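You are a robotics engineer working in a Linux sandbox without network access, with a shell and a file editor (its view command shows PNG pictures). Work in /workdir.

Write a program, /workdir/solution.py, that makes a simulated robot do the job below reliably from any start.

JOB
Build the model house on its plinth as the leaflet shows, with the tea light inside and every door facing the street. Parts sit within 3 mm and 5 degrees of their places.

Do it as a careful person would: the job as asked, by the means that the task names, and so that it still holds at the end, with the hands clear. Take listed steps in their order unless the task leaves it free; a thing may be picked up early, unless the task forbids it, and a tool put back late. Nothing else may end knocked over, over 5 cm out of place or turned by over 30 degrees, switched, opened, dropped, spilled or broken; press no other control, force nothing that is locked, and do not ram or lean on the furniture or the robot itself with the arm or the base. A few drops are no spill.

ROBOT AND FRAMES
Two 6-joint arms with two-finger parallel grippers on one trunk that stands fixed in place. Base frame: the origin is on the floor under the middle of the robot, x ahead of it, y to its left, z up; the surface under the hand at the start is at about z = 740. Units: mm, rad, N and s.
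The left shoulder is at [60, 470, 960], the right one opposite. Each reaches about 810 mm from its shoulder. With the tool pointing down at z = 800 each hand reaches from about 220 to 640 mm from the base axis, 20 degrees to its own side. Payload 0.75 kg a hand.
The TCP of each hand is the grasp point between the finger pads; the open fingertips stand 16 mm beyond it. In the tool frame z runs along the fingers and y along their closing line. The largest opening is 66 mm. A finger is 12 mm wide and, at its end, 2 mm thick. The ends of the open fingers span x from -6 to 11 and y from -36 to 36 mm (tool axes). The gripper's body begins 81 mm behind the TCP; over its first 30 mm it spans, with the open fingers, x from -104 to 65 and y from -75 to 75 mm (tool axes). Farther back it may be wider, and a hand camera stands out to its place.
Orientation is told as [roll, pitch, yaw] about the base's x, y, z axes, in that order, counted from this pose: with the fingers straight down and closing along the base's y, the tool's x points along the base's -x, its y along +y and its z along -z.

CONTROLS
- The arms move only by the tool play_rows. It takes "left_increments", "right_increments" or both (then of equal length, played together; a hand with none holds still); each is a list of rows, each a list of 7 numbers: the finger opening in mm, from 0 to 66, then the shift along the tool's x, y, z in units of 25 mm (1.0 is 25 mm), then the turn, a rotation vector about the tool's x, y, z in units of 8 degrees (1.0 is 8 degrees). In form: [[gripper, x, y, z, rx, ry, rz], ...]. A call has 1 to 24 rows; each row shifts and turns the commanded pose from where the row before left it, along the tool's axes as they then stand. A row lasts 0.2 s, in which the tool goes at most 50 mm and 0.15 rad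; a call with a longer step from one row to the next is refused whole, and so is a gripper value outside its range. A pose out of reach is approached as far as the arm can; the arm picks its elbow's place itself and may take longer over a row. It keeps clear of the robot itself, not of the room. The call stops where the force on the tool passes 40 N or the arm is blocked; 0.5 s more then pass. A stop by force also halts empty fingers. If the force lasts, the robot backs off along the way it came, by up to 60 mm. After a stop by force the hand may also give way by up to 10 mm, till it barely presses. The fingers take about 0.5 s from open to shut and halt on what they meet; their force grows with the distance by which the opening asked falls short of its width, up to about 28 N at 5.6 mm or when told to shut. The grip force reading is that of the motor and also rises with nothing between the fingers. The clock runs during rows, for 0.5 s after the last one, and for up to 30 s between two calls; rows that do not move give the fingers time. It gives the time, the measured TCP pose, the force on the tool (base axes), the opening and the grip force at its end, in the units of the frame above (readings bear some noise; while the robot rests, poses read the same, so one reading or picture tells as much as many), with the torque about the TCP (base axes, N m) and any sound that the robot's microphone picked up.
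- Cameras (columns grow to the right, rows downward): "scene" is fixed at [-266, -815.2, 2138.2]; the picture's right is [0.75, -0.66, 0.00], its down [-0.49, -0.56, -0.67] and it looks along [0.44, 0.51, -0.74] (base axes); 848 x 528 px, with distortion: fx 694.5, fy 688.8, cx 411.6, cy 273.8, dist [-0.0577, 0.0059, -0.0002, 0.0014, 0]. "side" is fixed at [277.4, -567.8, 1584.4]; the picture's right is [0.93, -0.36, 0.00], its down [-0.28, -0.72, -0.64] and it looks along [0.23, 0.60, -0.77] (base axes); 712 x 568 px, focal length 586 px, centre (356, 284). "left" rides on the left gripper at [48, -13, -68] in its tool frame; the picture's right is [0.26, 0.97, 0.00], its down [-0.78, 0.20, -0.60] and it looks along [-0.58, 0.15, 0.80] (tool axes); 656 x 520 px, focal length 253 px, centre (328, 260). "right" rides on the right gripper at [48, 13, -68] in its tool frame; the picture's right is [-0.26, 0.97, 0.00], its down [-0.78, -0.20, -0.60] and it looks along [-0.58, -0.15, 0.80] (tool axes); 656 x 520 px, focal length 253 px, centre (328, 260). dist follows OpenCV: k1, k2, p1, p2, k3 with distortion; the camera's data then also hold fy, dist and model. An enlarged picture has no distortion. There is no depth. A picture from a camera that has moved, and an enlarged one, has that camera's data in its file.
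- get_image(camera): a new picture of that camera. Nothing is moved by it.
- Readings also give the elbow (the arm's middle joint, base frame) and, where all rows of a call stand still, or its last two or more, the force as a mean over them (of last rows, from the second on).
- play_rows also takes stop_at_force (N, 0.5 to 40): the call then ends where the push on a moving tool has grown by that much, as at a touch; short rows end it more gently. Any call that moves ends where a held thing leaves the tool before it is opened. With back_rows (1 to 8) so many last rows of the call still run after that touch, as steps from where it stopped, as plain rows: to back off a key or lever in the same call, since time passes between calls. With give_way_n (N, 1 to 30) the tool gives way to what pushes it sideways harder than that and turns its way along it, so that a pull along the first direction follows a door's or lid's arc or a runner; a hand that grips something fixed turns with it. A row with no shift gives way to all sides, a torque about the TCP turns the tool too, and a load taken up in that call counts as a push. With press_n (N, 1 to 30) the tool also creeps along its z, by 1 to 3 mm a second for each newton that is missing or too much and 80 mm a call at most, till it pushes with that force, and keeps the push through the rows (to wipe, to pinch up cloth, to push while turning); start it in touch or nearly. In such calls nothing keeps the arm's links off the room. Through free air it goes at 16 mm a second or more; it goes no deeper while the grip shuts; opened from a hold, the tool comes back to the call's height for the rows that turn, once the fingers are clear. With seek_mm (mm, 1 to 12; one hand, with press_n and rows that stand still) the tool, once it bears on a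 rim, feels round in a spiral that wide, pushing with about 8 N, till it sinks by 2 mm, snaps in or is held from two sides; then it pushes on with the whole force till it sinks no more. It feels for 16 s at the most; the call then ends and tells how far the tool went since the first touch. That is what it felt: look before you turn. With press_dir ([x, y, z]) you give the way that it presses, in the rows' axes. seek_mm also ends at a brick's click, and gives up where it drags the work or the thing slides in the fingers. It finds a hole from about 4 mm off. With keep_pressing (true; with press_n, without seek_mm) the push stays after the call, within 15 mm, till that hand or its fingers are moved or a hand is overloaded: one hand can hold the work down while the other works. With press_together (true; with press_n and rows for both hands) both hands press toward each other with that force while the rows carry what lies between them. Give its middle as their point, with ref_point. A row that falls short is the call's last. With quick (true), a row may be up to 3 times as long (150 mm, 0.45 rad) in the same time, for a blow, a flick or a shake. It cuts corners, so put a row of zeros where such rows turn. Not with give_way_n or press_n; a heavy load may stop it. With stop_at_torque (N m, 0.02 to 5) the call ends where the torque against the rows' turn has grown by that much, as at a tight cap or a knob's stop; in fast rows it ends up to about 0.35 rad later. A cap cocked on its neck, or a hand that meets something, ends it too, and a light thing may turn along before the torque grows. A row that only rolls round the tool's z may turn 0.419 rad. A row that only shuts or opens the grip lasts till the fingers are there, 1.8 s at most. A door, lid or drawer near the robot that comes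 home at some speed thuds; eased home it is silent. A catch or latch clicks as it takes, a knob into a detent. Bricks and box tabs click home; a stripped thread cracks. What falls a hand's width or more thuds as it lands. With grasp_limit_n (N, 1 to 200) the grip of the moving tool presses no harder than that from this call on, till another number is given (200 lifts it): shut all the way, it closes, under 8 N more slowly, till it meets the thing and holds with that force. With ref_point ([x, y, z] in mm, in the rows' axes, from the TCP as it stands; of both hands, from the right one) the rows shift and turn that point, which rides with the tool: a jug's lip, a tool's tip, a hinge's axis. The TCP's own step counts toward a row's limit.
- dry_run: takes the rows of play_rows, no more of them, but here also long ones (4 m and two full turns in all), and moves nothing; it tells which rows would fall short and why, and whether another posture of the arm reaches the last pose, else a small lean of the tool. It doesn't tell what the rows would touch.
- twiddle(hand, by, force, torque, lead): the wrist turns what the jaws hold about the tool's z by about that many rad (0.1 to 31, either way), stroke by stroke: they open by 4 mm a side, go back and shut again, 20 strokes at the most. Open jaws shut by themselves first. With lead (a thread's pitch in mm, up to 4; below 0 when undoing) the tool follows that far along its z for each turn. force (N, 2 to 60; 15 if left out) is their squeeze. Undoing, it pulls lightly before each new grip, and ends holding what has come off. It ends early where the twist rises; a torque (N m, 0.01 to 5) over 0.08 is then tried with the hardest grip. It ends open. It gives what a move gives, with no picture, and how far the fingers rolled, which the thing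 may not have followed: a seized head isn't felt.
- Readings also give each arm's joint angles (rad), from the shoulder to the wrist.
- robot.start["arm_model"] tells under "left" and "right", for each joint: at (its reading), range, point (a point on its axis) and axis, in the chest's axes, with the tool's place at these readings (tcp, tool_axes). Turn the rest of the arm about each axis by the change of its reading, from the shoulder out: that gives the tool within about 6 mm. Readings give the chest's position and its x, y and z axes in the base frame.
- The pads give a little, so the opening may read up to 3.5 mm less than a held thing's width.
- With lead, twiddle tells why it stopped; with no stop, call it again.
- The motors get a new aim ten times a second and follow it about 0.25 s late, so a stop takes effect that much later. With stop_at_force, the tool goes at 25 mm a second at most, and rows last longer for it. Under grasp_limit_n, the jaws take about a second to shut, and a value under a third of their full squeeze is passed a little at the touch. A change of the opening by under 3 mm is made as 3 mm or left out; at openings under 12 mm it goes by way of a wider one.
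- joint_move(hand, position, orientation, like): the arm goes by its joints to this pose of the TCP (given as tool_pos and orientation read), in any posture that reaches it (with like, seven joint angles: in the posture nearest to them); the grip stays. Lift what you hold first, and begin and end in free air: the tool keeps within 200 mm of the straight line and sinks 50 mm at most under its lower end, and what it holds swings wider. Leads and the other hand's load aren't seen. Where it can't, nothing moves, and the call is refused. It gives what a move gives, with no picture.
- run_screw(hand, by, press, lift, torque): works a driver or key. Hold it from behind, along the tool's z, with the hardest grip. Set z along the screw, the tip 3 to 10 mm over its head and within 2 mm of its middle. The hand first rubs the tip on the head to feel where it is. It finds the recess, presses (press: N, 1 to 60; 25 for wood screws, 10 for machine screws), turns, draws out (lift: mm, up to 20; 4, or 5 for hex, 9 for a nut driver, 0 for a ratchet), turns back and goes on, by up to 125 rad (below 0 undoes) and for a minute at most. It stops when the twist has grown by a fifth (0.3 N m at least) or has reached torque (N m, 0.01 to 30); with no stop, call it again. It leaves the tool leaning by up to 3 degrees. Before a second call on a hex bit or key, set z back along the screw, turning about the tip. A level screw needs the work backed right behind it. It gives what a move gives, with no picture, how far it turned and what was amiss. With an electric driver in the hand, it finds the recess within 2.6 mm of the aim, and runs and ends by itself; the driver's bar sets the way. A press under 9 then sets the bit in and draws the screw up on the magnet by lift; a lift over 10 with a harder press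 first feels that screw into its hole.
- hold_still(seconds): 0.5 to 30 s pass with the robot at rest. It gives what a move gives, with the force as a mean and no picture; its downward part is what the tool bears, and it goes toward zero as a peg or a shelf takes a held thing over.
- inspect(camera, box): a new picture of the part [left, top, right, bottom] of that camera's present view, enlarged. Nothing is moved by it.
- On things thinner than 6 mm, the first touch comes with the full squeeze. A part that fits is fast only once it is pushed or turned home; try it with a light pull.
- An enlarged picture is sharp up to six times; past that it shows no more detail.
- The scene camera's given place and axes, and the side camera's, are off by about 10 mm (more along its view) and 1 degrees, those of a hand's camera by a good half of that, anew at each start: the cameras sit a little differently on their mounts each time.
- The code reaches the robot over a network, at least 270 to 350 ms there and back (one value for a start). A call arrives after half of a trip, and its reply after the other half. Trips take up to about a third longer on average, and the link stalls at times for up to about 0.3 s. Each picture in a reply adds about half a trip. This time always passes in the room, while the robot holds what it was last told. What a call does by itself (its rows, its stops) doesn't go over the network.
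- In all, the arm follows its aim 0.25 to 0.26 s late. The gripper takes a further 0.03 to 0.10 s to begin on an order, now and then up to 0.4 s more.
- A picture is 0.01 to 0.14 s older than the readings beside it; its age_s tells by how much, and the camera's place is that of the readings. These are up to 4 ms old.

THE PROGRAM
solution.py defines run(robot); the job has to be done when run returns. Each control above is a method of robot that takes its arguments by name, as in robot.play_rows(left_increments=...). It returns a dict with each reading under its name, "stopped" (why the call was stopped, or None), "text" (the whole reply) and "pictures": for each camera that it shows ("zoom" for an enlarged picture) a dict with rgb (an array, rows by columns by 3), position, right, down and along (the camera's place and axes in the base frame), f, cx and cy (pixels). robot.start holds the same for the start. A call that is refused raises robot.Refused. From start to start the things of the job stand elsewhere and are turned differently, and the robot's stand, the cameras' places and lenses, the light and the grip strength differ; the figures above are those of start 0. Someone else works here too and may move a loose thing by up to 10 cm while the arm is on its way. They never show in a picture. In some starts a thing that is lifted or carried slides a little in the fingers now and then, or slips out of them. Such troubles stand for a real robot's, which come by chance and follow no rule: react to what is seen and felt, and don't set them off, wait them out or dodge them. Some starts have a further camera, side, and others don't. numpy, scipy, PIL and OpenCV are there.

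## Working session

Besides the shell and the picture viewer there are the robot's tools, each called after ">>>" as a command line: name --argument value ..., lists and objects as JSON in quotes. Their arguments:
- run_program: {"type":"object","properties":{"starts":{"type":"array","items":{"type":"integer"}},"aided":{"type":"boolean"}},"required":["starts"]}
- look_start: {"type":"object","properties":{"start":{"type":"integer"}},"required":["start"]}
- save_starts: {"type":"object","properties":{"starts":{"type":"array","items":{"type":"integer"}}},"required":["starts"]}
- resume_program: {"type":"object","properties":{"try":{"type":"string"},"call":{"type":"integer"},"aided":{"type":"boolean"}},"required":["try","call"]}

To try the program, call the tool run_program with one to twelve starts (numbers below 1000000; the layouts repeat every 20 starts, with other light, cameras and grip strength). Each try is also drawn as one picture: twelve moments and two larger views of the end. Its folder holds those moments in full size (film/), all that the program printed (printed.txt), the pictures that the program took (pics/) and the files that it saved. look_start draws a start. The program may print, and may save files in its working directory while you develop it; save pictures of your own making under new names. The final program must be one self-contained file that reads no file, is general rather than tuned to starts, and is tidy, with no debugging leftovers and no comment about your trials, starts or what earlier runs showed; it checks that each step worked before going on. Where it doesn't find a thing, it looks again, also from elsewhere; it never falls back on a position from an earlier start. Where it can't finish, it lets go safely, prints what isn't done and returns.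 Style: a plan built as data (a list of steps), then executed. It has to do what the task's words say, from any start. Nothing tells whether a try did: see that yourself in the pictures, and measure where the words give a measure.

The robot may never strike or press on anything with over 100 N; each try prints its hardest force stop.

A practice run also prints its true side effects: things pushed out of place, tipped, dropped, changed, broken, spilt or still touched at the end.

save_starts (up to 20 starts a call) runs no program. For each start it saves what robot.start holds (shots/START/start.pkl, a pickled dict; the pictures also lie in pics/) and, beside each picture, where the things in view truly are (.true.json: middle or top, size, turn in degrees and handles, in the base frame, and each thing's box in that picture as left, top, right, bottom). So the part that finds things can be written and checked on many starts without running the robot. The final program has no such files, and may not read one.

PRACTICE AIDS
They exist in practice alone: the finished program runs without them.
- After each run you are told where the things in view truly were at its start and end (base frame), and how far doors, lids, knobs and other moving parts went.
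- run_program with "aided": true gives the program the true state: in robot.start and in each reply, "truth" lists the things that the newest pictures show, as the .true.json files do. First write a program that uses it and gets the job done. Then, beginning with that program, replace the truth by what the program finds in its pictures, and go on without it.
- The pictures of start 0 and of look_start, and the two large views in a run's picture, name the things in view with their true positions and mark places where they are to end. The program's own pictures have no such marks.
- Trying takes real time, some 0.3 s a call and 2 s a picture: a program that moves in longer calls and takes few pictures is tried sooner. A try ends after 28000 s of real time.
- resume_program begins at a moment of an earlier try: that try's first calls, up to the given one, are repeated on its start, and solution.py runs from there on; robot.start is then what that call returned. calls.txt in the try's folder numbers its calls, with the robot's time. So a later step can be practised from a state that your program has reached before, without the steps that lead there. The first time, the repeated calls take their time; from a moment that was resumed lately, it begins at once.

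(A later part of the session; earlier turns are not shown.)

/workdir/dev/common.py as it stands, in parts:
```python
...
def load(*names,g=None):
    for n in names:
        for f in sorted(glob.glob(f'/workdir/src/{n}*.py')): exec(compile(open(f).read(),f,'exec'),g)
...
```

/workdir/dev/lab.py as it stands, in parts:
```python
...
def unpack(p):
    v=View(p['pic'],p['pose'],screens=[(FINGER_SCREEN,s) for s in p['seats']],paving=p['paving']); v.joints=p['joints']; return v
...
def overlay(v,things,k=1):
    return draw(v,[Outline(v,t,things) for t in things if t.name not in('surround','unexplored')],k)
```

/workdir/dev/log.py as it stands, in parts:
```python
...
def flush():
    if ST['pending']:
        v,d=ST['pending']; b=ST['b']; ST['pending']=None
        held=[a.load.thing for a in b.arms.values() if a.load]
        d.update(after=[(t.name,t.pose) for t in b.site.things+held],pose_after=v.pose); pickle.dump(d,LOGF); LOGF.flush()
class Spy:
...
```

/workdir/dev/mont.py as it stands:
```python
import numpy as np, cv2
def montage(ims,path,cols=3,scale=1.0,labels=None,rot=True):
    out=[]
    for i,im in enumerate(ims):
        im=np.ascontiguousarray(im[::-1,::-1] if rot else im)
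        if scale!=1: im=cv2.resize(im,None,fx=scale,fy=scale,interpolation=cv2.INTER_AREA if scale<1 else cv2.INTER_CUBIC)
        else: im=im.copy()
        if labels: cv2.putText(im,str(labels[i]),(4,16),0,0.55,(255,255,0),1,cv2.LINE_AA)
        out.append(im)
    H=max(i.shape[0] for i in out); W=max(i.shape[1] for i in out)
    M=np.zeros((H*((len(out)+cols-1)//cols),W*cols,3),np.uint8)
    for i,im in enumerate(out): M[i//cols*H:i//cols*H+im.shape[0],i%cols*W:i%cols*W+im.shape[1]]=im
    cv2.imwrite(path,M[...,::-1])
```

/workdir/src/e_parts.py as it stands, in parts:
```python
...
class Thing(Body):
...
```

View /workdir/runs/009_start10/film.png

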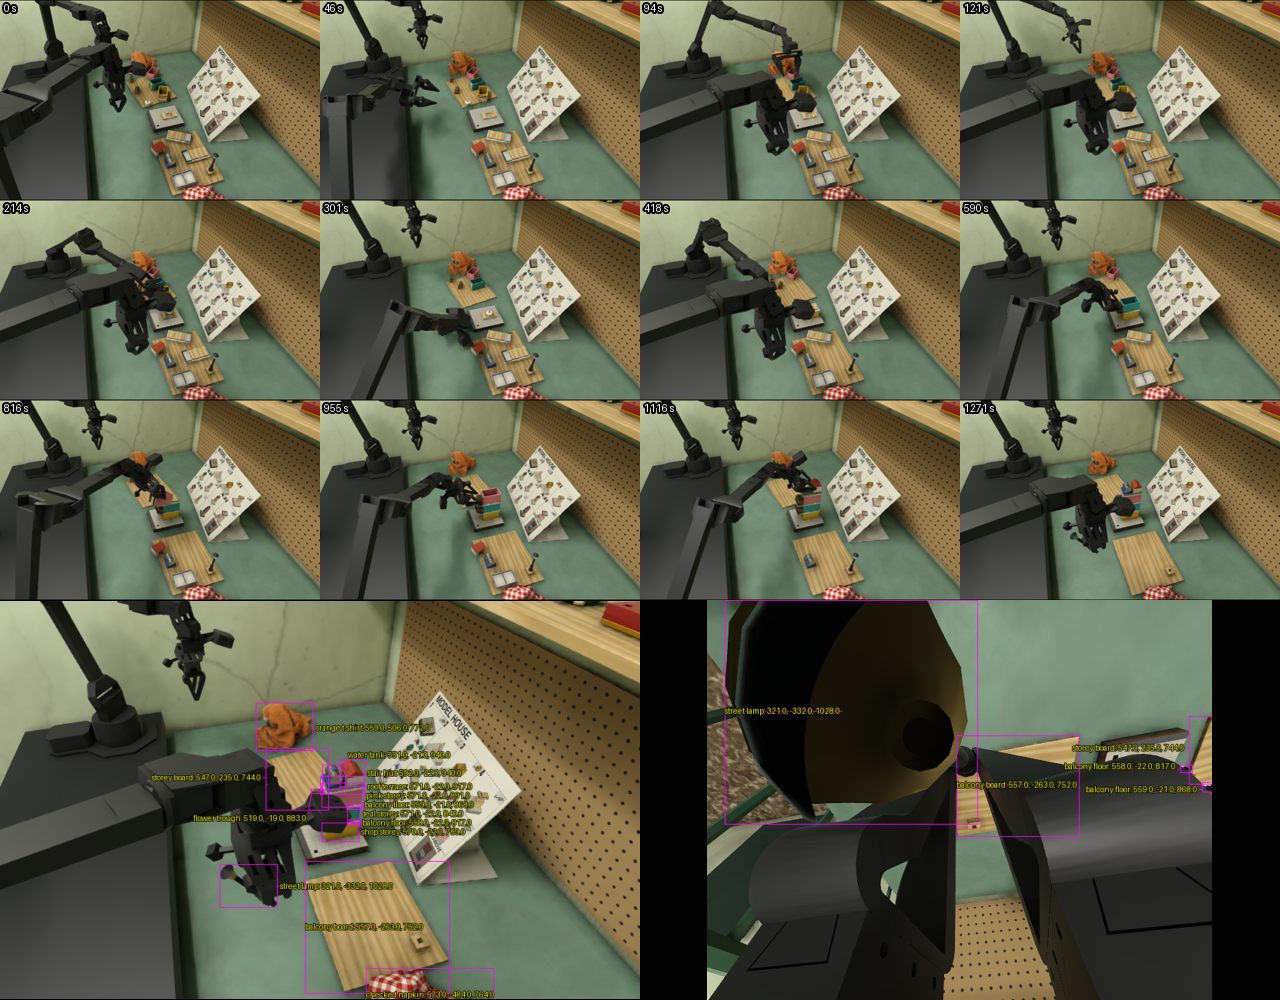

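```bash
cd /workdir; tail -12 runs/009_start10/notes.txt | cut -c1-400; echo; sed -n '18,75p' runs/009_start10/notes.txt | cut -c1-190
```

```text
[565 1220s] PLAN street lamp : lamp [ 623.2 -346.4  811.1] y89 t0 right w11 at [ 0.  0. 36.] 30^ 30^ skew 0 cost 11 FINAL
[567 1229s]  view84 lamp 0.97/0.82 moved [ 0.2 -0.6  0.8] [-0.1  0.1  0.5]
[569 1233s]    slide [  5.8  -3.5 -16.5] miss [ 0.2  1.7 -0.3] [-0.3  0.1  0.3] F [-10.2, -3.4, 2.4] lag [ 10.1  -4.4   6.7  24.9   4.5 -13.1]
[570 1235s]    slide [-0.2 -1.7 -2.7] miss [2.4 2.  2.4] [-0.  -0.4  0.3] F [0.4, 0.4, 3.1] lag [ 12.7  -4.   -9.3  20.4   4.5 -18.3]
[571 1236s]    slide [-2.4 -2.  -2.4] miss [-0.6 -0.7 -1.7] [ 0.2 -0.  -0.3] F [0.7, 0.9, 1.5] lag [11.8 -2.9 -6.1 18.3 -0.  -6.3]
[572 1238s]   fingers 0 -> 10.5
[577 1254s]  view85 lamp NOT SEEN
[577 1254s] PRINT street lamp: the lamp is not seen in the hand
[580 1267s] STOP None clock: 1267.2 left_tool_pos: [299.7, 332.2, 1019.0] left_orientation: [0.002, 0.003, 0.054] left_contact_force: [-0.1, 0.0, -0.1] left_moment: [-0.02, 0.0, -0.03] left_opening: 62.1 left_gripper_force: 0.0 left_joint angles: [0.522, -0.258, 0.0, 1.984, 0.0, 1.419, 0.574] left_elbow: [44.1, 479.0, 1265.0] right_tool_pos: [374.4, 22.7, 935.7] right_orientation: [-1.304, -0.515,
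[580 1267s] PRINT Stopped: the right arm stopped: out of reach.
[581 1271s] PRINT Not done: street lamp.
[581 1271s] cpu 171.934004706

[45 165s]  view17 tea light 0.94/0.85 moved [-0.6  0.4  0.4] [ 0.   0.1 -0. ]
[47 170s]    slide [  7.6   4.2 -18.7] miss [ 0.5  0.  -0.8] [0.1 0.  0. ] F [-7.5, 9.4, 4.1] lag [-2.  -3.8  2.3 -5.3  0.9  9.6]
[48 171s]    slide [-0.5 -0.  -2.2] miss [ 0.6 -0.4  1.7] [-0.1 -0.   0.1] F [-6.1, 8.8, 3.9] lag [ 7.  -5.5  1.4 -4.7  3.3 11.1]
[49 172s]   fingers 0 -> 27.9
[53 179s]  view18 tea light 0.90/0.81 moved [-0.1 -1.3 -0.3] [-0.  -1.9  0. ]
[53 179s]   support [0. 0. 0.] [0. 0. 0.] reckoned [-0.3  0.4 -0.5] [ 0. -0.  0.]
[54 182s]    slide [  0.2   0.5 -11. ] miss [-0.4 -1.   7.4] [-0.3 -0.4  0.1] F [-11.3, 12.5, 3.2] lag [-3.7  1.4  2.2 -1.6  2.1 -3.2]
[55 184s]    slide [  0.4   1.  -11.9] miss [ 2.1 -1.4  2.6] [-0.4 -0.2 -0.2] F [-8.4, 8.4, 3.5] lag [ -0.9   3.6  -8.4 -11.7   8.1   9.2]
[56 186s]    slide [-2.1  1.4  0. ] miss [-2.9 -1.   0.6] [0.2 0.3 0. ] F [16.1, -16.4, -4.9] lag [  3.5  37.  -21.2 -12.6  10.   14.4]
[57 188s]    slide [2.9 1.  0. ] miss [-2.3  2.3 -5.6] [0.7 0.4 0.4] F [-12.3, 14.2, 3.5] lag [ -4.4   7.5 -18.   -2.4  17.8   4.5]
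[58 190s]    slide [ 2.3 -2.3  0. ] miss [ 1.3 -1.9  2.6] [-0.6  0.2  0.3] F [-12.7, 14.2, 2.9] lag [ -3.2  10.8 -22.3 -13.2  26.    5.8]
[59 192s]    slide [-1.3  1.9  0. ] miss [ 1.5 -1.5  2. ] [-0.5 -0.9 -0.4] F [14.8, -14.9, -5.0] lag [  4.9  32.6 -10.3  -2.3   2.5   2.6]
[60 194s]    slide [-1.5  1.5  0. ] miss [-1.9  0.9 -2.9] [ 0.3  0.3 -0.1] F [-7.6, 9.7, 1.7] lag [ 3.8  9.  -2.4 -3.1  1.6  2.6]
[63 197s]  view19 tea light 0.88/0.82 moved [-0.6 -1.  -0.9] [ 0.8 -0.8  0. ]
[63 197s]   support [0. 0. 0.] [0. 0. 0.] reckoned [-0.3  0.3 -0.5] [-0. -0.  0.]
[64 200s]    slide [ -1.3   1.8 -17.3] miss [-1.3  0.4 -4. ] [ 0.3  0.4 -0. ] F [-9.8, 9.4, 1.9] lag [ -3.3   6.3 -19.  -13.8  16.2  11.6]
[65 201s]    slide [ 1.3 -0.4 -0.5] miss [ 0.8 -1.9  1.9] [-0.4 -0.3 -0.2] F [2.3, -1.4, 2.4] lag [ -2.9   7.5 -23.1 -15.1  10.   14.4]
[66 204s]    slide [-0.8  1.9  0. ] miss [ 1.8  2.6 -1. ] [ 0.4 -0.2  0.2] F [14.8, -16.3, -5.5] lag [ -0.5  35.5 -18.9  -3.3   7.1   7. ]
[67 206s]    slide [-1.8 -2.6  0. ] miss [-1.6  0.6 -1. ] [0.2 0.3 0.2] F [-8.6, 9.7, 4.3] lag [ 2.8  2.4 -8.3 -0.7 10.8  0.3]
[68 207s]    slide [ 1.6 -0.6  0. ] miss [-1.8 -0.3 -2.3] [0.  0.5 0.2] F [-12.7, 15.2, 2.6] lag [-4.8  5.1 -9.9 -7.9 16.4 -3.1]
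[69 208s]    slide [1.8 0.3 0. ] miss [2.4 0.5 1.6] [ 0.1 -0.3 -0.3] F [-8.8, 10.4, 2.8] lag [ -2.4   7.  -14.8 -16.9  18.3   9.6]
[70 211s]    slide [-2.4 -0.5  0. ] miss [2.3 0.4 0. ] [-0.1 -0.3 -0. ] F [6.8, -7.9, -5.8] lag [  5.9  38.8 -24.2 -13.1  15.   16.4]
[73 214s]  view20 tea light 0.88/0.83 moved [-0.3 -0.7 -0.1] [-0.5  0.2 -0. ]
[73 214s]   support [0. 0. 0.] [0. 0. 0.] reckoned [-0.   0.6 -0.1] [ 0.  -0.1  0. ]
[74 217s]    slide [  1.1   3.8 -18.2] miss [ 0.5 -0.1 -0.6] [-0.1 -0.1  0.1] F [-1.6, 1.6, 3.7] lag [  3.6   5.  -22.  -13.2  13.2  10.6]
[75 218s]    slide [-0.5  0.1 -3.9] miss [-0.   0.8 -0.1] [0.1 0.1 0.1] F [-8.0, 8.5, 2.7] lag [  3.6   3.6  -9.  -11.9  13.3   8.5]
[76 220s]    slide [ 0.  -0.8  0. ] miss [-0.1  0.8 -0.8] [0.2 0.1 0.2] F [-10.2, 12.4, 1.9] lag [  3.4   5.1 -13.3 -12.3  16.7   8.8]
[77 221s]    slide [ 0.1 -0.8  0. ] miss [ 1.  -1.3  1.5] [-0.3 -0.4 -0. ] F [1.9, -1.6, 1.7] lag [  2.9   5.6 -13.5  -8.9  10.7   7.3]
[78 223s]    slide [-1.   1.3  0. ] miss [-0.2 -1.1  3.5] [-0.2 -0.1 -0.2] F [15.1, -16.9, -6.3] lag [ 3.1 30.1 -7.6 -3.7  1.   3.1]
[79 224s]    slide [0.2 1.1 0. ] miss [-2.3  0.4 -1.7] [0.1 0.6 0.1] F [1.5, -1.5, -5.1] lag [  2.9  29.7  -4.5 -11.9   6.3   3.7]
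[80 226s]    slide [ 2.3 -0.4  0. ] miss [ 1.3 -0.6  3. ] [-0.3 -0.   0. ] F [-11.7, 12.4, 3.4] lag [ -1.3   3.1  -9.1 -21.5  14.1  17.7]
[81 228s]    slide [-1.3  0.6 -6. ] miss [ 0.9 -0.1  0.9] [-0.1 -0.3  0.1] F [2.9, -2.1, 3.3] lag [  5.5   2.1 -21.3 -13.9  10.1  11.1]
[82 229s]    slide [-0.9  0.1 -6. ] miss [-0.3 -2.6  2.1] [-0.6  0.1  0.4] F [-11.6, 13.3, 4.3] lag [  3.1   4.  -16.6  -4.1  13.4   3. ]
[83 231s]    slide [ 0.3  2.6 -4.7] miss [ 1.2 -3.3  5. ] [-0.5 -0.7 -0.3] F [4.2, -5.7, 4.5] lag [ -3.9   0.3 -25.6 -11.3   5.3   1.6]
[83 231s]   pressed [ 1.2 -3.3  4. ]
[86 234s]  view21 tea light 0.89/0.83 moved [-0.5 -0.8  0. ] [-0.  -0.9 -0. ]
[86 234s]   support [0. 0. 0.] [0. 0. 0.] reckoned [-0.3  0.5 -0.2] [ 0. -0. -0.]
[87 237s]    slide [  0.1  -2.2 -11.2] miss [ 1.  -1.2  2.2] [-0.   0.   0.2] F [-13.5, 13.8, 2.6] lag [ -3.5   9.6 -16.3  -5.3  18.3   1. ]
[88 238s]    slide [-1.   1.2 -6.7] miss [-0.2 -0.2  0.2] [ 0.  -0.2  0. ] F [-3.8, 4.0, 3.4] lag [ -4.9  10.2 -27.6   2.8  17.7  -4.5]
[89 240s]    slide [ 0.2  0.2 -6. ] miss [ 1.4  0.8 -1.2] [0.  0.1 0.1] F [-13.8, 13.7, 4.0] lag [ -2.7  13.  -23.9  -5.   21.3   1.7]
[89 240s]   pressed [1.4 0.8 0.5]
[90 242s]   fingers 54.0 -> 53.7
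[92 245s]  view22 tea light 0.90/0.84 moved [-0.9 -0.3 -0.8] [ 0.3 -0.1 -0. ]
[92 245s]  SEATED tea light
[92 245s] PLAN shop : shop storey [595.4 145.8 770.5] y67 t0 left w3.5 at [38.2 -0.  39. ] 20v 20v skew 0 cost 30 [343.  -7. 740.]
[95 256s]  view23 shop storey 0.98/0.86 moved [-0.4  0.   0.3] [-0.1 -0.1  0.1]
[97 261s]    slide [  4.8  -0.3 -21.3] miss [-1.2 -1.5  0.1] [-0.4 -0.1 -0. ] F [-13.6, 6.0, 1.6] lag [ -2.    1.2  -0.9 -15.9  11.5   3.8]
[98 262s]    slide [ 1.2  1.5 -3.1] miss [-0.8 -0.6  0.1] [-0.1 -0.  -0.2] F [-14.1, 7.6, 1.8] lag [ -2.9  -1.1   3.7 -18.    3.2   5.4]
[99 264s]   fingers 0 -> 2.4
[103 271s]  view24 shop storey 0.98/0.70 moved [ 2.3 -2.2 -1.6] [1.  0.5 1.6]
[104 274s]    slide [ -2.2   3.  -15. ] miss [ 0.5 -1.3 -0.8] [-0.4 -0.1 -0.2] F [4.9, -13.1, -5.3] lag [ 5.4 17.7  0.5 -0.4 -4.9  4.5]
[105 275s]    slide [-0.5  1.3 -6. ] miss [0.7 0.6 2.4] [ 0.1 -0.1  0.1] F [-1.1, 2.3, 2.4] lag [ 5.9 -8.  -1.   2.6 -1.3  8.8]
[106 277s]    slide [-0.7 -0.6 -3.1] miss [0.7 0.4 0.4] [-0.1 -0.   0.3] F [-1.3, 1.3, 4.9] lag [ 6.3 -8.9 -0.3  1.7 -0.7  3.8]
[106 277s]   pressed [ 0.7  0.4 -0.1]
[107 278s]   fingers 27.5 -> 27.3
[108 281s] PLAN shop : shop storey [343.6  -6.5 762.9] y120 t0 right w50 at [ 0.  0. 30.] 50^ 50^ skew 0 cost 13 FINAL
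[111 288s]  view25 shop storey 0.63/0.77 moved [-3.9  2.1 -0.4] [ 0.4  0.4 -1.6]
[113 293s]    slide [ -3.9   9.  -16.6] miss [ 1.  -0.4 -0.3] [-0.2  0.2  0.1] F [-7.1, -8.2, 4.2] lag [ -4.2  -1.6  -9.5 -11.2  10.6  17. ]
```

```bash
cd /workdir; grep -v '   slide' runs/009_start0/notes.txt | cut -c1-330 | sed -n '17,200p' | grep -v 'fingers\|support' | head -90
```

```text
[42 125s] PLAN tea light : tea light [468.  336.2 766.9] y-167 t1 left w30 at [ 0.   0.  13.5] 40^ 40^ skew 0 cost 15 FINAL
[45 163s]  view17 tea light 0.89/0.85 moved [0.6 0.1 0.2] [-0.8 -1.  -0. ]
[53 179s]  view18 tea light 0.93/0.83 moved [ 1.3 -0.8 -1.5] [-0.1  0.   0. ]
[60 191s]   pressed [ 0.9  0.5 -0.1]
[63 195s]  view19 tea light 0.90/0.86 moved [-1.3 -0.5  0.1] [0.7 0.7 0. ]
[63 195s]  SEATED tea light
[63 195s] PLAN shop : shop storey [574.1 116.1 771.5] y1 t0 left w50 at [-12.   0.  30.] 30v 30v skew 0 cost 24 [ 358. -127.  740.]
[66 206s]  view20 shop storey NOT SEEN
[74 227s]   found shop storey [519.  145.7 771. ] y1 t0 0.80/0.80
[74 227s] PLAN shop : shop storey [519.  145.7 771. ] y1 t0 left w50 at [ 0.  0. 30.] 10^ 10^ skew 0 cost 22 [348. 103. 740.]
[77 240s]  view24 shop storey 0.80/0.84 moved [-0.   0.9  0. ] [ 0.2  0.1 -0. ]
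[77 240s]   TURNED [-3.4  0.2 43.5] [179.6  -2.2  10.5] 1.1340968791981814
[77 240s] PLAN shop : shop storey [518.3 146.5 768.7] y179 t173 left w50 at [ 0.  0. 30.] 27^ 70v skew 0 cost 27 [365.6 117.8 780.1]
[79 243s]  view25 shop storey 0.79/0.81 moved [ 3.3 -0.4  2.7] [0.2 6.4 0.2]
[79 243s]   TURNED [ 0.3 -0.2  1.1] [  2.3  -7.1 179.7] 1.6113771198621103
[79 243s] PLAN shop : shop storey [518.6 147.8 772.4] y-138 t175 left w50 at [ 0.  0. 30.] 39v 50^ skew 0 cost 39 [369.6 110.9 780.1]
[81 254s]  view26 shop storey NOT SEEN
[88 273s]   found shop storey [518.9 145.8 771.4] y1 t0 0.78/0.79
[88 273s] PLAN shop : shop storey [518.9 145.8 771.4] y1 t0 left w50 at [ 0.  0. 30.] 10^ 10^ skew 0 cost 22 [348. 103. 740.]
[91 287s]  view30 shop storey 0.80/0.83 moved [-0.3  0.7 -0.4] [ 0.1  0.5 -0.1]
[91 287s]   TURNED [-3.1  0.3 43.5] [179.7  -2.2   9.3] 1.1297559688123784
[91 287s] PLAN shop : shop storey [518.1 146.6 768.7] y178 t174 left w50 at [ 0.  0. 30.] 26^ 70v skew 0 cost 27 [365.6 117.8 780.1]
[93 290s]  view31 shop storey 0.76/0.82 moved [ 3.4 -0.5  2.7] [0.  6.1 0.2]
[93 290s]   TURNED [  0.2   1.7 -45.8] [-177.5    1.6   -0.6] 1.4546957202724293
[93 290s] PLAN shop : shop storey [519.1 147.  771.4] y1 t2 left w50 at [ 0.  0. 30.] 10^ 10^ skew 0 cost 22 [348. 103. 740.]
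[95 294s]  view32 shop storey 0.81/0.83 moved [ 0.2 -1.4 -0.3] [-2.3 -0.3 -0.1]
[104 311s]  view33 shop storey 0.88/0.83 moved [-2.4 -0.4  0.1] [-0.8 -0.1  0. ]
[107 316s]   pressed [ 0.9  0.2 -0.2]
[109 320s] PLAN shop : shop storey [348.9 103.2 762.8] y100 t0 right w50 at [ 0.  0. 30.] 50^ 50^ skew 0 cost 14 FINAL
[112 328s]  view34 shop storey 0.63/0.86 moved [-1.4 -0.5 -0. ] [0.2 0.2 0.3]
[121 352s]  view35 shop storey 0.46/0.84 moved [0.4 0.8 0.4] [ 0.1 -0.1  0. ]
[132 370s]   pressed [ 1.2 -0.5 -0.2]
[135 375s]  view36 shop storey 0.73/0.83 moved [-1.   0.8 -0.4] [ 0.1  0.1 -0. ]
[135 375s]  SEATED shop
[135 375s] PLAN lower floor : floor [ 601.1 -262.2  759.2] y-0 t1 right w54 at [-18.   0.  10.] 41^ 40^ skew 0 cost 20 FINAL
[137 383s]  view37 floor 0.80/0.80 moved [ 0.6  0.4 -0.1] [0.1 0.2 0.2]
[147 400s]  view38 floor 0.45/0.77 moved [-0.1  0.   0.5] [-0.2 -0.4 -0.4]
[156 415s]   pressed [ 0.8 -0.2  0.3]
[159 419s]  view39 floor 0.77/0.77 moved [-0.4  0.5 -0.9] [-0.3 -0.4 -0.1]
[159 419s]  SEATED lower floor
[159 419s] PLAN teal storey : teal storey [603.1 218.1 771.7] y0 t0 left w50 at [ 0.  0. 30.] 20^ 20^ skew 0 cost 22 [348. 103. 740.]
[163 436s]  view40 teal storey 0.86/0.81 moved [ 0.3  1.9 -0.4] [ 1.9 -0.1  0.1]
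[171 452s]  view41 teal storey 0.96/0.83 moved [0.  0.4 0.5] [ 0.2 -1.4 -0.2]
[173 456s]   pressed [ 0.2  0.6 -0.1]
[175 460s] PLAN teal storey : teal storey [348.3 103.5 762.9] y100 t0 right w50 at [ 0.  0. 30.] 50^ 50^ skew 0 cost 14 FINAL
[178 468s]  view42 teal storey 0.90/0.83 moved [-1.1 -0.4 -0.3] [-0.   0.1  0.2]
[187 492s]  view43 teal storey 0.73/0.85 moved [ 0.6 -0.6  0.1] [-0.1 -0.  -0.1]
[195 504s]   pressed [0.8 0.2 0.1]
[198 509s]  view44 teal storey 0.88/0.80 moved [-0.8 -0.1 -1. ] [-0.7  0.2 -0.3]
[198 509s]  SEATED teal storey
[198 509s] PLAN lower trough : trough [494.1 228.1 765.4] y124 t1 left w46 at [ 0.  0. 20.] 50v 50v skew 0 cost 18 FINAL
[201 528s]  view45 trough 0.83/0.76 moved [-0.4  1.  -0.1] [2.1 0.8 0.2]
[209 546s]  view46 trough 0.63/0.81 moved [-0.8 -0.4  0.6] [-1.2  0.2 -4.3]
[219 561s]  view47 trough 0.65/0.81 moved [-0.6 -0.1  0.6] [-0.3 -0.4 -1.1]
[225 576s] STOP None clock: 576.0 left_tool_pos: [501.0, -31.1, 823.9] left_orientation: [0.173, -0.946, -0.078] left_contact_force: [-4.7, -4.1, 15.6] left_moment: [-0.04, -0.19, 0.14] left_opening: 45.2 left_gripper_force: 28.3 left_joint angles: [1.08, 1.204, 0.0, 0.613, -1.002, 1.14, 1.45] left_elbow: [202.0, 203.9, 1012.0] 
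[225 576s] PRINT lower trough: the left arm stopped: out of reach
[232 596s]   pressed [-1.2  1.3 -1.7]
[234 599s] PLAN lower trough : trough [346.8 104.2 753.1] y20 t0 right w46 at [-0.  0. 20.] 40v 40v skew 0 cost 15 FINAL
[237 616s]  view48 trough NOT SEEN
[237 616s] PLAN lower trough : trough [530.1 332.2 765.1] y-36 t1 left w46 at [ 0.  0. 12.] 1^ 0v skew 0 cost 21 [348.  103.  738.7]
[240 629s]  view49 trough 0.79/0.79 moved [-0.   0.3  1.2] [-0.4 -0.7 -0.6]
[248 642s]  view50 trough 0.50/0.83 moved [ 0.4 -0.5 -0.3] [ 0.   0.2 -0.1]
[253 651s]   pressed [ 2.7 -3.2 13.7]
[254 652s] STOP stopped in row 2 (left hand): the force on the tool passed its limit at 53 N (the readings are from after the stop); the commanded pose is now the measured one clock: 652.2 left_tool_pos: [350.7, 108.6, 753.5] left_orientation: [0.044, 0.054, -1.44] left_contact_force: [2.3, -3.4, 0.3] left_mean force: [-1.12, -0
[254 652s] PRINT lower trough: the left arm stopped: stopped in row 2 (left hand): the force on the tool passed its limit at 53 N (the readings are from after the stop); the commanded pose is now the measured one
[261 664s]   found trough [361.2 104.1 750.7] y-158 t93 0.90/0.62
[261 664s] PLAN lower trough : trough [361.2 104.1 750.7] y-158 t93 left w46 at [ 3.  0. 20.] 23^ 70v skew 0 cost 15 FINAL
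[264 676s]  view54 trough 0.86/0.80 moved [-0.   0.2  1.3] [ 2.1 -1.   0.4]
[264 676s]   TURNED [-1.2 -0.3  1.8] [-166.2  -64.4   16.2] 1.0930274194254712
[275 698s]  view55 trough 0.83/0.82 moved [-0.5 -2.7  0.6] [ 0.2 -0.8  0. ]
[284 712s]   pressed [-0.3 -0.   0.5]
[287 716s]  view56 trough 0.43/0.74 moved [13.   3.9 -4.7] [ -1.8   9.  -20.6]
[287 716s]   TURNED [-1.2 -0.4  0.4] [ -26.9   -1.5 -170.8] 1.043387655650159
[287 716s]  NOT SEATED lower trough
[287 716s] PRINT lower trough: no way is found to move the trough
[288 748s] PRINT lower trough: no way is found to move the trough
[289 780s] PRINT lower trough: no way is found to move the trough
[290 812s] PRINT lower trough: no way is found to move the trough
[291 844s] PRINT lower trough: no way is found to move the trough
[292 876s] PRINT lower trough: no way is found to move the trough
[293 908s] PRINT lower trough: no way is found to move the trough
[294 939s] PRINT lower trough: no way is found to move the trough
[295 971s] PRINT Stopped: the lower trough could not be put in place.
[296 975s] PRINT Not done: lower trough, upper floor, pink storey, upper trough, roof, stair hut, water tank, street lamp.
[296 975s] cpu 391.094935119
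```

```bash
cd /workdir; cat dev/common.py; cat src/a_colour.py; sed -n 1,134p src/b_mesh.py | grep -v '^$' | head -135; grep -n 'out of reach' runs/009_start0/calls.txt | head -3 | cut -c1-600; sed -n 225,226p runs/009_start0/calls.txt | cut -c1-500
```

```text
import sys,glob,pickle,json,time
sys.path.insert(0,'/workdir/dev')
def load(*names,g=None):
    for n in names:
        for f in sorted(glob.glob(f'/workdir/src/{n}*.py')): exec(compile(open(f).read(),f,'exec'),g)
from mont import montage
import numpy as np, cv2
np.set_printoptions(precision=2,suppress=True,linewidth=200)
def campose(pic):
    U,_,V=np.linalg.svd(np.column_stack([pic['right'],pic['down'],pic['along']])); T=np.eye(4); T[:3,:3]=U@V; T[:3,3]=pic['position']; return T
def draw(view,outs,k=1):
    im=cv2.resize(view.rgb,None,fx=k,fy=k,interpolation=cv2.INTER_CUBIC) if k!=1 else view.rgb.copy()
    for o in outs:
        if o.view is not view: continue
        sup=getattr(o,'support',np.ones(len(o.index)))
        for u,s in zip(o.place(),sup):
            u=(u+0.5)*k-0.5
            cv2.circle(im,(int(round(u[0]*16)),int(round(u[1]*16))),18,(0,255,0) if s>0.5 else (255,0,255),-1,cv2.LINE_AA,4)
    return im
# ----------------------------------------------------------------------------------------------
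# Colours. A tint is log(red / green), log(blue / green) and log brightness, counted from the paving's.
# ----------------------------------------------------------------------------------------------

# Each material's tint, the drift of its hue with brightness, its scatter, and its share of the background.
PALETTE = {
    "table": ((-0.20, -0.06, -0.30), (0.01, 0.06), (0.02, 0.02, 0.20), 0.35),
    "wood": ((0.13, -0.30, -0.25), (-0.07, 0.20), (0.02, 0.05, 0.28), 0.30),
    "white": ((0.02, -0.03, -0.20), (-0.05, 0.15), (0.03, 0.04, 0.40), 0.02),
    "paving": ((0.00, 0.00, -0.05), (-0.01, 0.07), (0.01, 0.02, 0.15), 0.01),
    "grey": ((-0.01, 0.03, -0.50), (0.03, -0.02), (0.02, 0.05, 0.30), 0.01),
    "dark": ((-0.10, -0.08, -1.35), (0.03, 0.06), (0.09, 0.08, 0.40), 0.01),
    "brown": ((0.01, -0.19, -1.56), (-0.02, 0.09), (0.15, 0.10, 0.30), 0.01),
    "steel": ((0.01, -0.10, -0.49), (-0.05, 0.15), (0.08, 0.10, 0.45), 0.00),
    "yellow": ((0.21, -1.16, -0.83), (-0.11, 0.26), (0.04, 0.22, 0.40), 0.00),
    "teal": ((-0.75, -0.05, -1.06), (0.12, 0.08), (0.18, 0.10, 0.50), 0.00),
    "pink": ((0.50, 0.06, -0.66), (-0.20, 0.05), (0.07, 0.07, 0.45), 0.00),
    "cream": ((0.10, -0.40, -0.33), (0.02, 0.17), (0.05, 0.09, 0.30), 0.00),
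    "green": ((-0.33, -0.44, -1.36), (0.27, 0.14), (0.20, 0.15, 0.35), 0.00),
    "leaf": ((-0.45, -0.75, -1.10), (0.30, 0.40), (0.27, 0.20, 0.30), 0.00),
    "clay": ((0.58, -0.40, -1.05), (-0.22, 0.22), (0.09, 0.07, 0.35), 0.00),
    "red": ((0.80, -0.31, -0.75), (-0.25, 0.14), (0.07, 0.06, 0.30), 0.00),
    "blue": ((-0.30, 0.45, -1.06), (-0.07, 0.08), (0.13, 0.16, 0.35), 0.00),
    "flame": ((0.24, -0.71, -0.37), (-0.24, 0.85), (0.05, 0.22, 0.25), 0.00),
}
MATERIALS, ANY = list(PALETTE), len(PALETTE)
USUAL_PAVING, CAMERA_SCATTER = np.array([0.01, -0.10, 5.17]), np.array([0.025, 0.03, 0.13])
TINT_LOW, TINT_STEP, TINT_COUNT = np.array([-1.7, -2.3, -3.3]), np.array([0.04, 0.05, 0.17]), (80, 68, 24)
UNSEEN = int(np.prod(TINT_COUNT))


def tints(rgb):
    red, green, blue = np.moveaxis(np.log(rgb.astype(np.float32) + 6), -1, 0)
    return np.stack([red - green, blue - green, (red + green + blue) / 3], -1)


def tint_codes(values):
    cells = np.rint((values - TINT_LOW) / TINT_STEP).astype(int)
    return np.ravel_multi_index(np.moveaxis(cells, -1, 0), TINT_COUNT, mode="clip")


def evidence_table():
    """By material and tint code: how strongly that tint speaks for the material and against the background."""
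    values = TINT_LOW + TINT_STEP * np.indices(TINT_COUNT).reshape(3, -1).T
    densities, background = [], 0.04
    for tint, drift, scatter, share in PALETTE.values():
        off, scatter = values - tint, np.hypot(scatter, CAMERA_SCATTER)
        off[:, :2] -= off[:, 2:] * drift
        densities.append(0.074 / scatter.prod() * (1 + ((off / scatter) ** 2).sum(1) / 5) ** -4)
        background = background + share * densities[-1]
    evidence = np.clip(np.log(np.array(densities) / background), -2.5, 2.5)
    return np.pad(evidence, ((0, 1), (0, 1))).astype(np.float32)


EVIDENCE = evidence_table()
# ----------------------------------------------------------------------------------------------
# Shapes: coloured faces, with sample points on their edges and on the faces themselves
# ----------------------------------------------------------------------------------------------
CREASE, ROUND, LINE = range(3)
def all_around(count):
    heights, angles = np.linspace(-1, 1, 2 * count + 1)[1::2], np.arange(count) * 2.399963
    return np.column_stack([np.sqrt(1 - heights ** 2) * [np.cos(angles), np.sin(angles)][i] for i in (0, 1)]
                           + [heights])
DIRECTIONS = all_around(160)
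def oblong(x0, x1, y0, y1, z):
    return np.array([[x0, y0, z], [x1, y0, z], [x1, y1, z], [x0, y1, z]], float)
def centred(depth, width, z):
    return oblong(-depth / 2, depth / 2, -width / 2, width / 2, z)
def circle(radius, z, corners=20):
    angles = np.arange(corners) * 2 * np.pi / corners
    return np.column_stack([radius * np.cos(angles), radius * np.sin(angles), np.full(corners, z)])
class Shape:
    def __init__(self, spacing=2.5):
        self.spacing = spacing
        self.polygons, self.strokes = [], []
    def face(self, corners, material, outlined=True):
        """A convex polygon, anticlockwise as seen from outside."""
        self.polygons.append((np.array(corners, float), MATERIALS.index(material), outlined))
        return self
    def loft(self, rings, materials, top=None, bottom=None, outlined=True):
        """The skin over a row of rings, with one material for each band or for all."""
        if isinstance(materials, str):
            materials = [materials] * len(rings)
        for low, high, material in zip(rings, rings[1:], materials):
            for i in range(len(low)):
                self.face([low[i - 1], low[i], high[i], high[i - 1]], material, outlined)
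        if top:
            self.face(rings[-1], top, outlined)
        if bottom:
            self.face(rings[0][::-1], bottom, outlined)
        return self
    def print_on_end(self, x, y0, y1, z0, z1, material):
        """A printed patch on the end wall at x."""
        corners = np.array([[x, y0, z0], [x, y1, z0], [x, y1, z1], [x, y0, z1]])
        return self.face(corners[::-1] if x < 0 else corners, material)
    def stroke(self, start, end, material):
        """A thin dark line on a level face."""
        self.strokes.append((np.array(start, float), np.array(end, float), MATERIALS.index(material)))
    def finish(self):
        normals = [unit(np.cross(p, np.roll(p, -1, 0)).sum(0)) for p, _, _ in self.polygons]
        quads = [(p[[0, i, i + 1, min(i + 2, len(p) - 1)]], normal, material)
                 for (p, material, _), normal in zip(self.polygons, normals)
                 for i in range(1, len(p) - 1, 2)]
        self.quads, self.normals, self.materials = (np.array(column) for column in zip(*quads))
        corners = self.quads.reshape(-1, 3)
        self.corners = corners[ConvexHull(corners).vertices]
        self.low, self.high = corners.min(0), corners.max(0)
        self.middle = (self.low + self.high) / 2
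        self.radius = np.linalg.norm(corners - self.middle, axis=1).max()
        self.sample_edges(normals)
        self.sample_faces()
        return self
    def sample_edges(self, normals):
        owners = {}
        for (corners, material, outlined), normal in zip(self.polygons, normals):
            for a, b in zip(corners, np.roll(corners, -1, 0)) if outlined else ():
                owners[tuple(a.round(2)), tuple(b.round(2))] = a, b, normal, material
        edges = [(a, b, Z, Z, material, material, LINE) for a, b, material in self.strokes]
        done = set()
        for (key_a, key_b), (a, b, normal, material) in owners.items():
            if (key_b, key_a) in done:
                continue
            done.add((key_a, key_b))
            other_normal, other = owners.get((key_b, key_a), (a, b, normal, ANY))[2:]
            smooth = other == material and normal @ other_normal > 0.78
            if not smooth or normal @ other_normal < 0.9999:
                edges.append((a, b, normal, other_normal, material, other, ROUND if smooth else CREASE))
        samples = []
        for a, b, *rest in edges:
            count = int(np.linalg.norm(b - a) / self.spacing + 0.637)
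            samples += [(a + (b - a) * (i + 0.5) / count, unit(b - a), *rest) for i in range(count)]
        (self.points, self.tangents, self.left_normals, self.right_normals,
         self.left, self.right, self.kinds) = (np.array(column) for column in zip(*samples))
    def sample_faces(self, count=3000):
        """Spots on the faces, in such an order that any number of the first are evenly spread."""
        triangles = np.concatenate([self.quads[:, :3], self.quads[:, [0, 2, 3]]])
        sides = triangles[:, 1:] - triangles[:, :1]
        areas = np.linalg.norm(np.cross(sides[:, 0], sides[:, 1]), axis=1) / 2
        draws = (np.arange(count)[:, None] + 0.5) * [0.6180340, 0.4142136, 0.7320508] % 1
        chosen, weights = np.searchsorted(np.cumsum(areas), draws[:, 0] * areas.sum()), draws[:, 1:]
        weights = np.where(weights.sum(1, keepdims=True) > 1, 1 - weights, weights)
        self.spots = triangles[chosen, 0] + np.einsum("nk,nkd->nd", weights, sides[chosen])
        self.spot_normals = self.normals[chosen % len(self.quads)]
        self.spot_materials = self.materials[chosen % len(self.quads)]
        self.area = areas.sum()
    @cached_property
    def exposure(self):
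        """For each direction, the spots that show from there."""
        return np.array([~self.hides(self.middle + 300 * direction, self.spots) for direction in DIRECTIONS])
    def hides(self, eye, points, slack=0.05):
        """Which of the points the shape hides from the eye; all in the shape's own frame."""
        rays = points - eye
        reach = np.linalg.norm(rays, axis=1)
        along = np.clip(rays @ (self.middle - eye) / reach ** 2, 0, 1)
        near = np.linalg.norm(eye + rays * along[:, None] - self.middle, axis=1) < self.radius
        hidden = np.zeros(len(points), bool)
        heights = np.einsum("fd,fd->f", eye - self.quads[:, 0], self.normals)
        facing = heights > 0
        if near.any() and facing.any():
            quads = self.quads[facing] - eye
            walls = unit(np.cross(quads, np.roll(quads, -1, 1)))
            rays = rays[near]
            behind = rays @ self.normals[facing].T + heights[facing] < -slack
            for k in range(4):
                behind &= rays @ walls[:, k].T < 1e-6
            hidden[near] = behind.any(1)
        return hidden
225 576.0 s play_rows
226 578.0 s play_rows
```

```bash
cd /workdir; cat >> dev/lab.py <<'E'
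def views_of(run):
    out={}
    with open(f'/workdir/runs/{run}/log.pkl','rb') as f:
        while True:
            try: d=pickle.load(f)
            except EOFError: break
            if 'pic' in d: out[d['i']]=d
    return out
def things_of(d,key='after'): return [Thing(n,p) for n,p in d[key]]
E
cat > dev/v2.py <<'E'
from lab import *
import sys
# usage: run:i,i,i ... ; env K=before|after|none
ims=[]; key=os.environ.get('K','after')
for a in sys.argv[1:]:
    run,idx=a.split(':'); V=views_of(run)
    for i in idx.split(','):
        d=V[int(i)]; v=unpack(d)
        if key=='after': v.pose=d['pose_after']
        im=v.rgb.copy() if key=='none' else overlay(v,things_of(d,key))
        im=np.ascontiguousarray(im); cv2.putText(im,f'{run[-7:]} {i}',(4,18),0,0.6,(255,255,0),2); ims.append(im)
n=int(os.environ.get('N',3)); w=int(os.environ.get('W',520)); h=w*520//656
ims=[cv2.resize(i,(w,h),interpolation=cv2.INTER_AREA) for i in ims]
while len(ims)%n: ims.append(ims[0]*0)
cv2.imwrite('/tmp/m.png',np.vstack([np.hstack(ims[i:i+n]) for i in range(0,len(ims),n)])[...,::-1])
E
grep -q '^import.*os' dev/common.py || sed -i '1i import os' dev/common.py; K=none python3 dev/v2.py 009_start0:24,48,56 009_start10:79,85,62
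```

```text
(no output)
```

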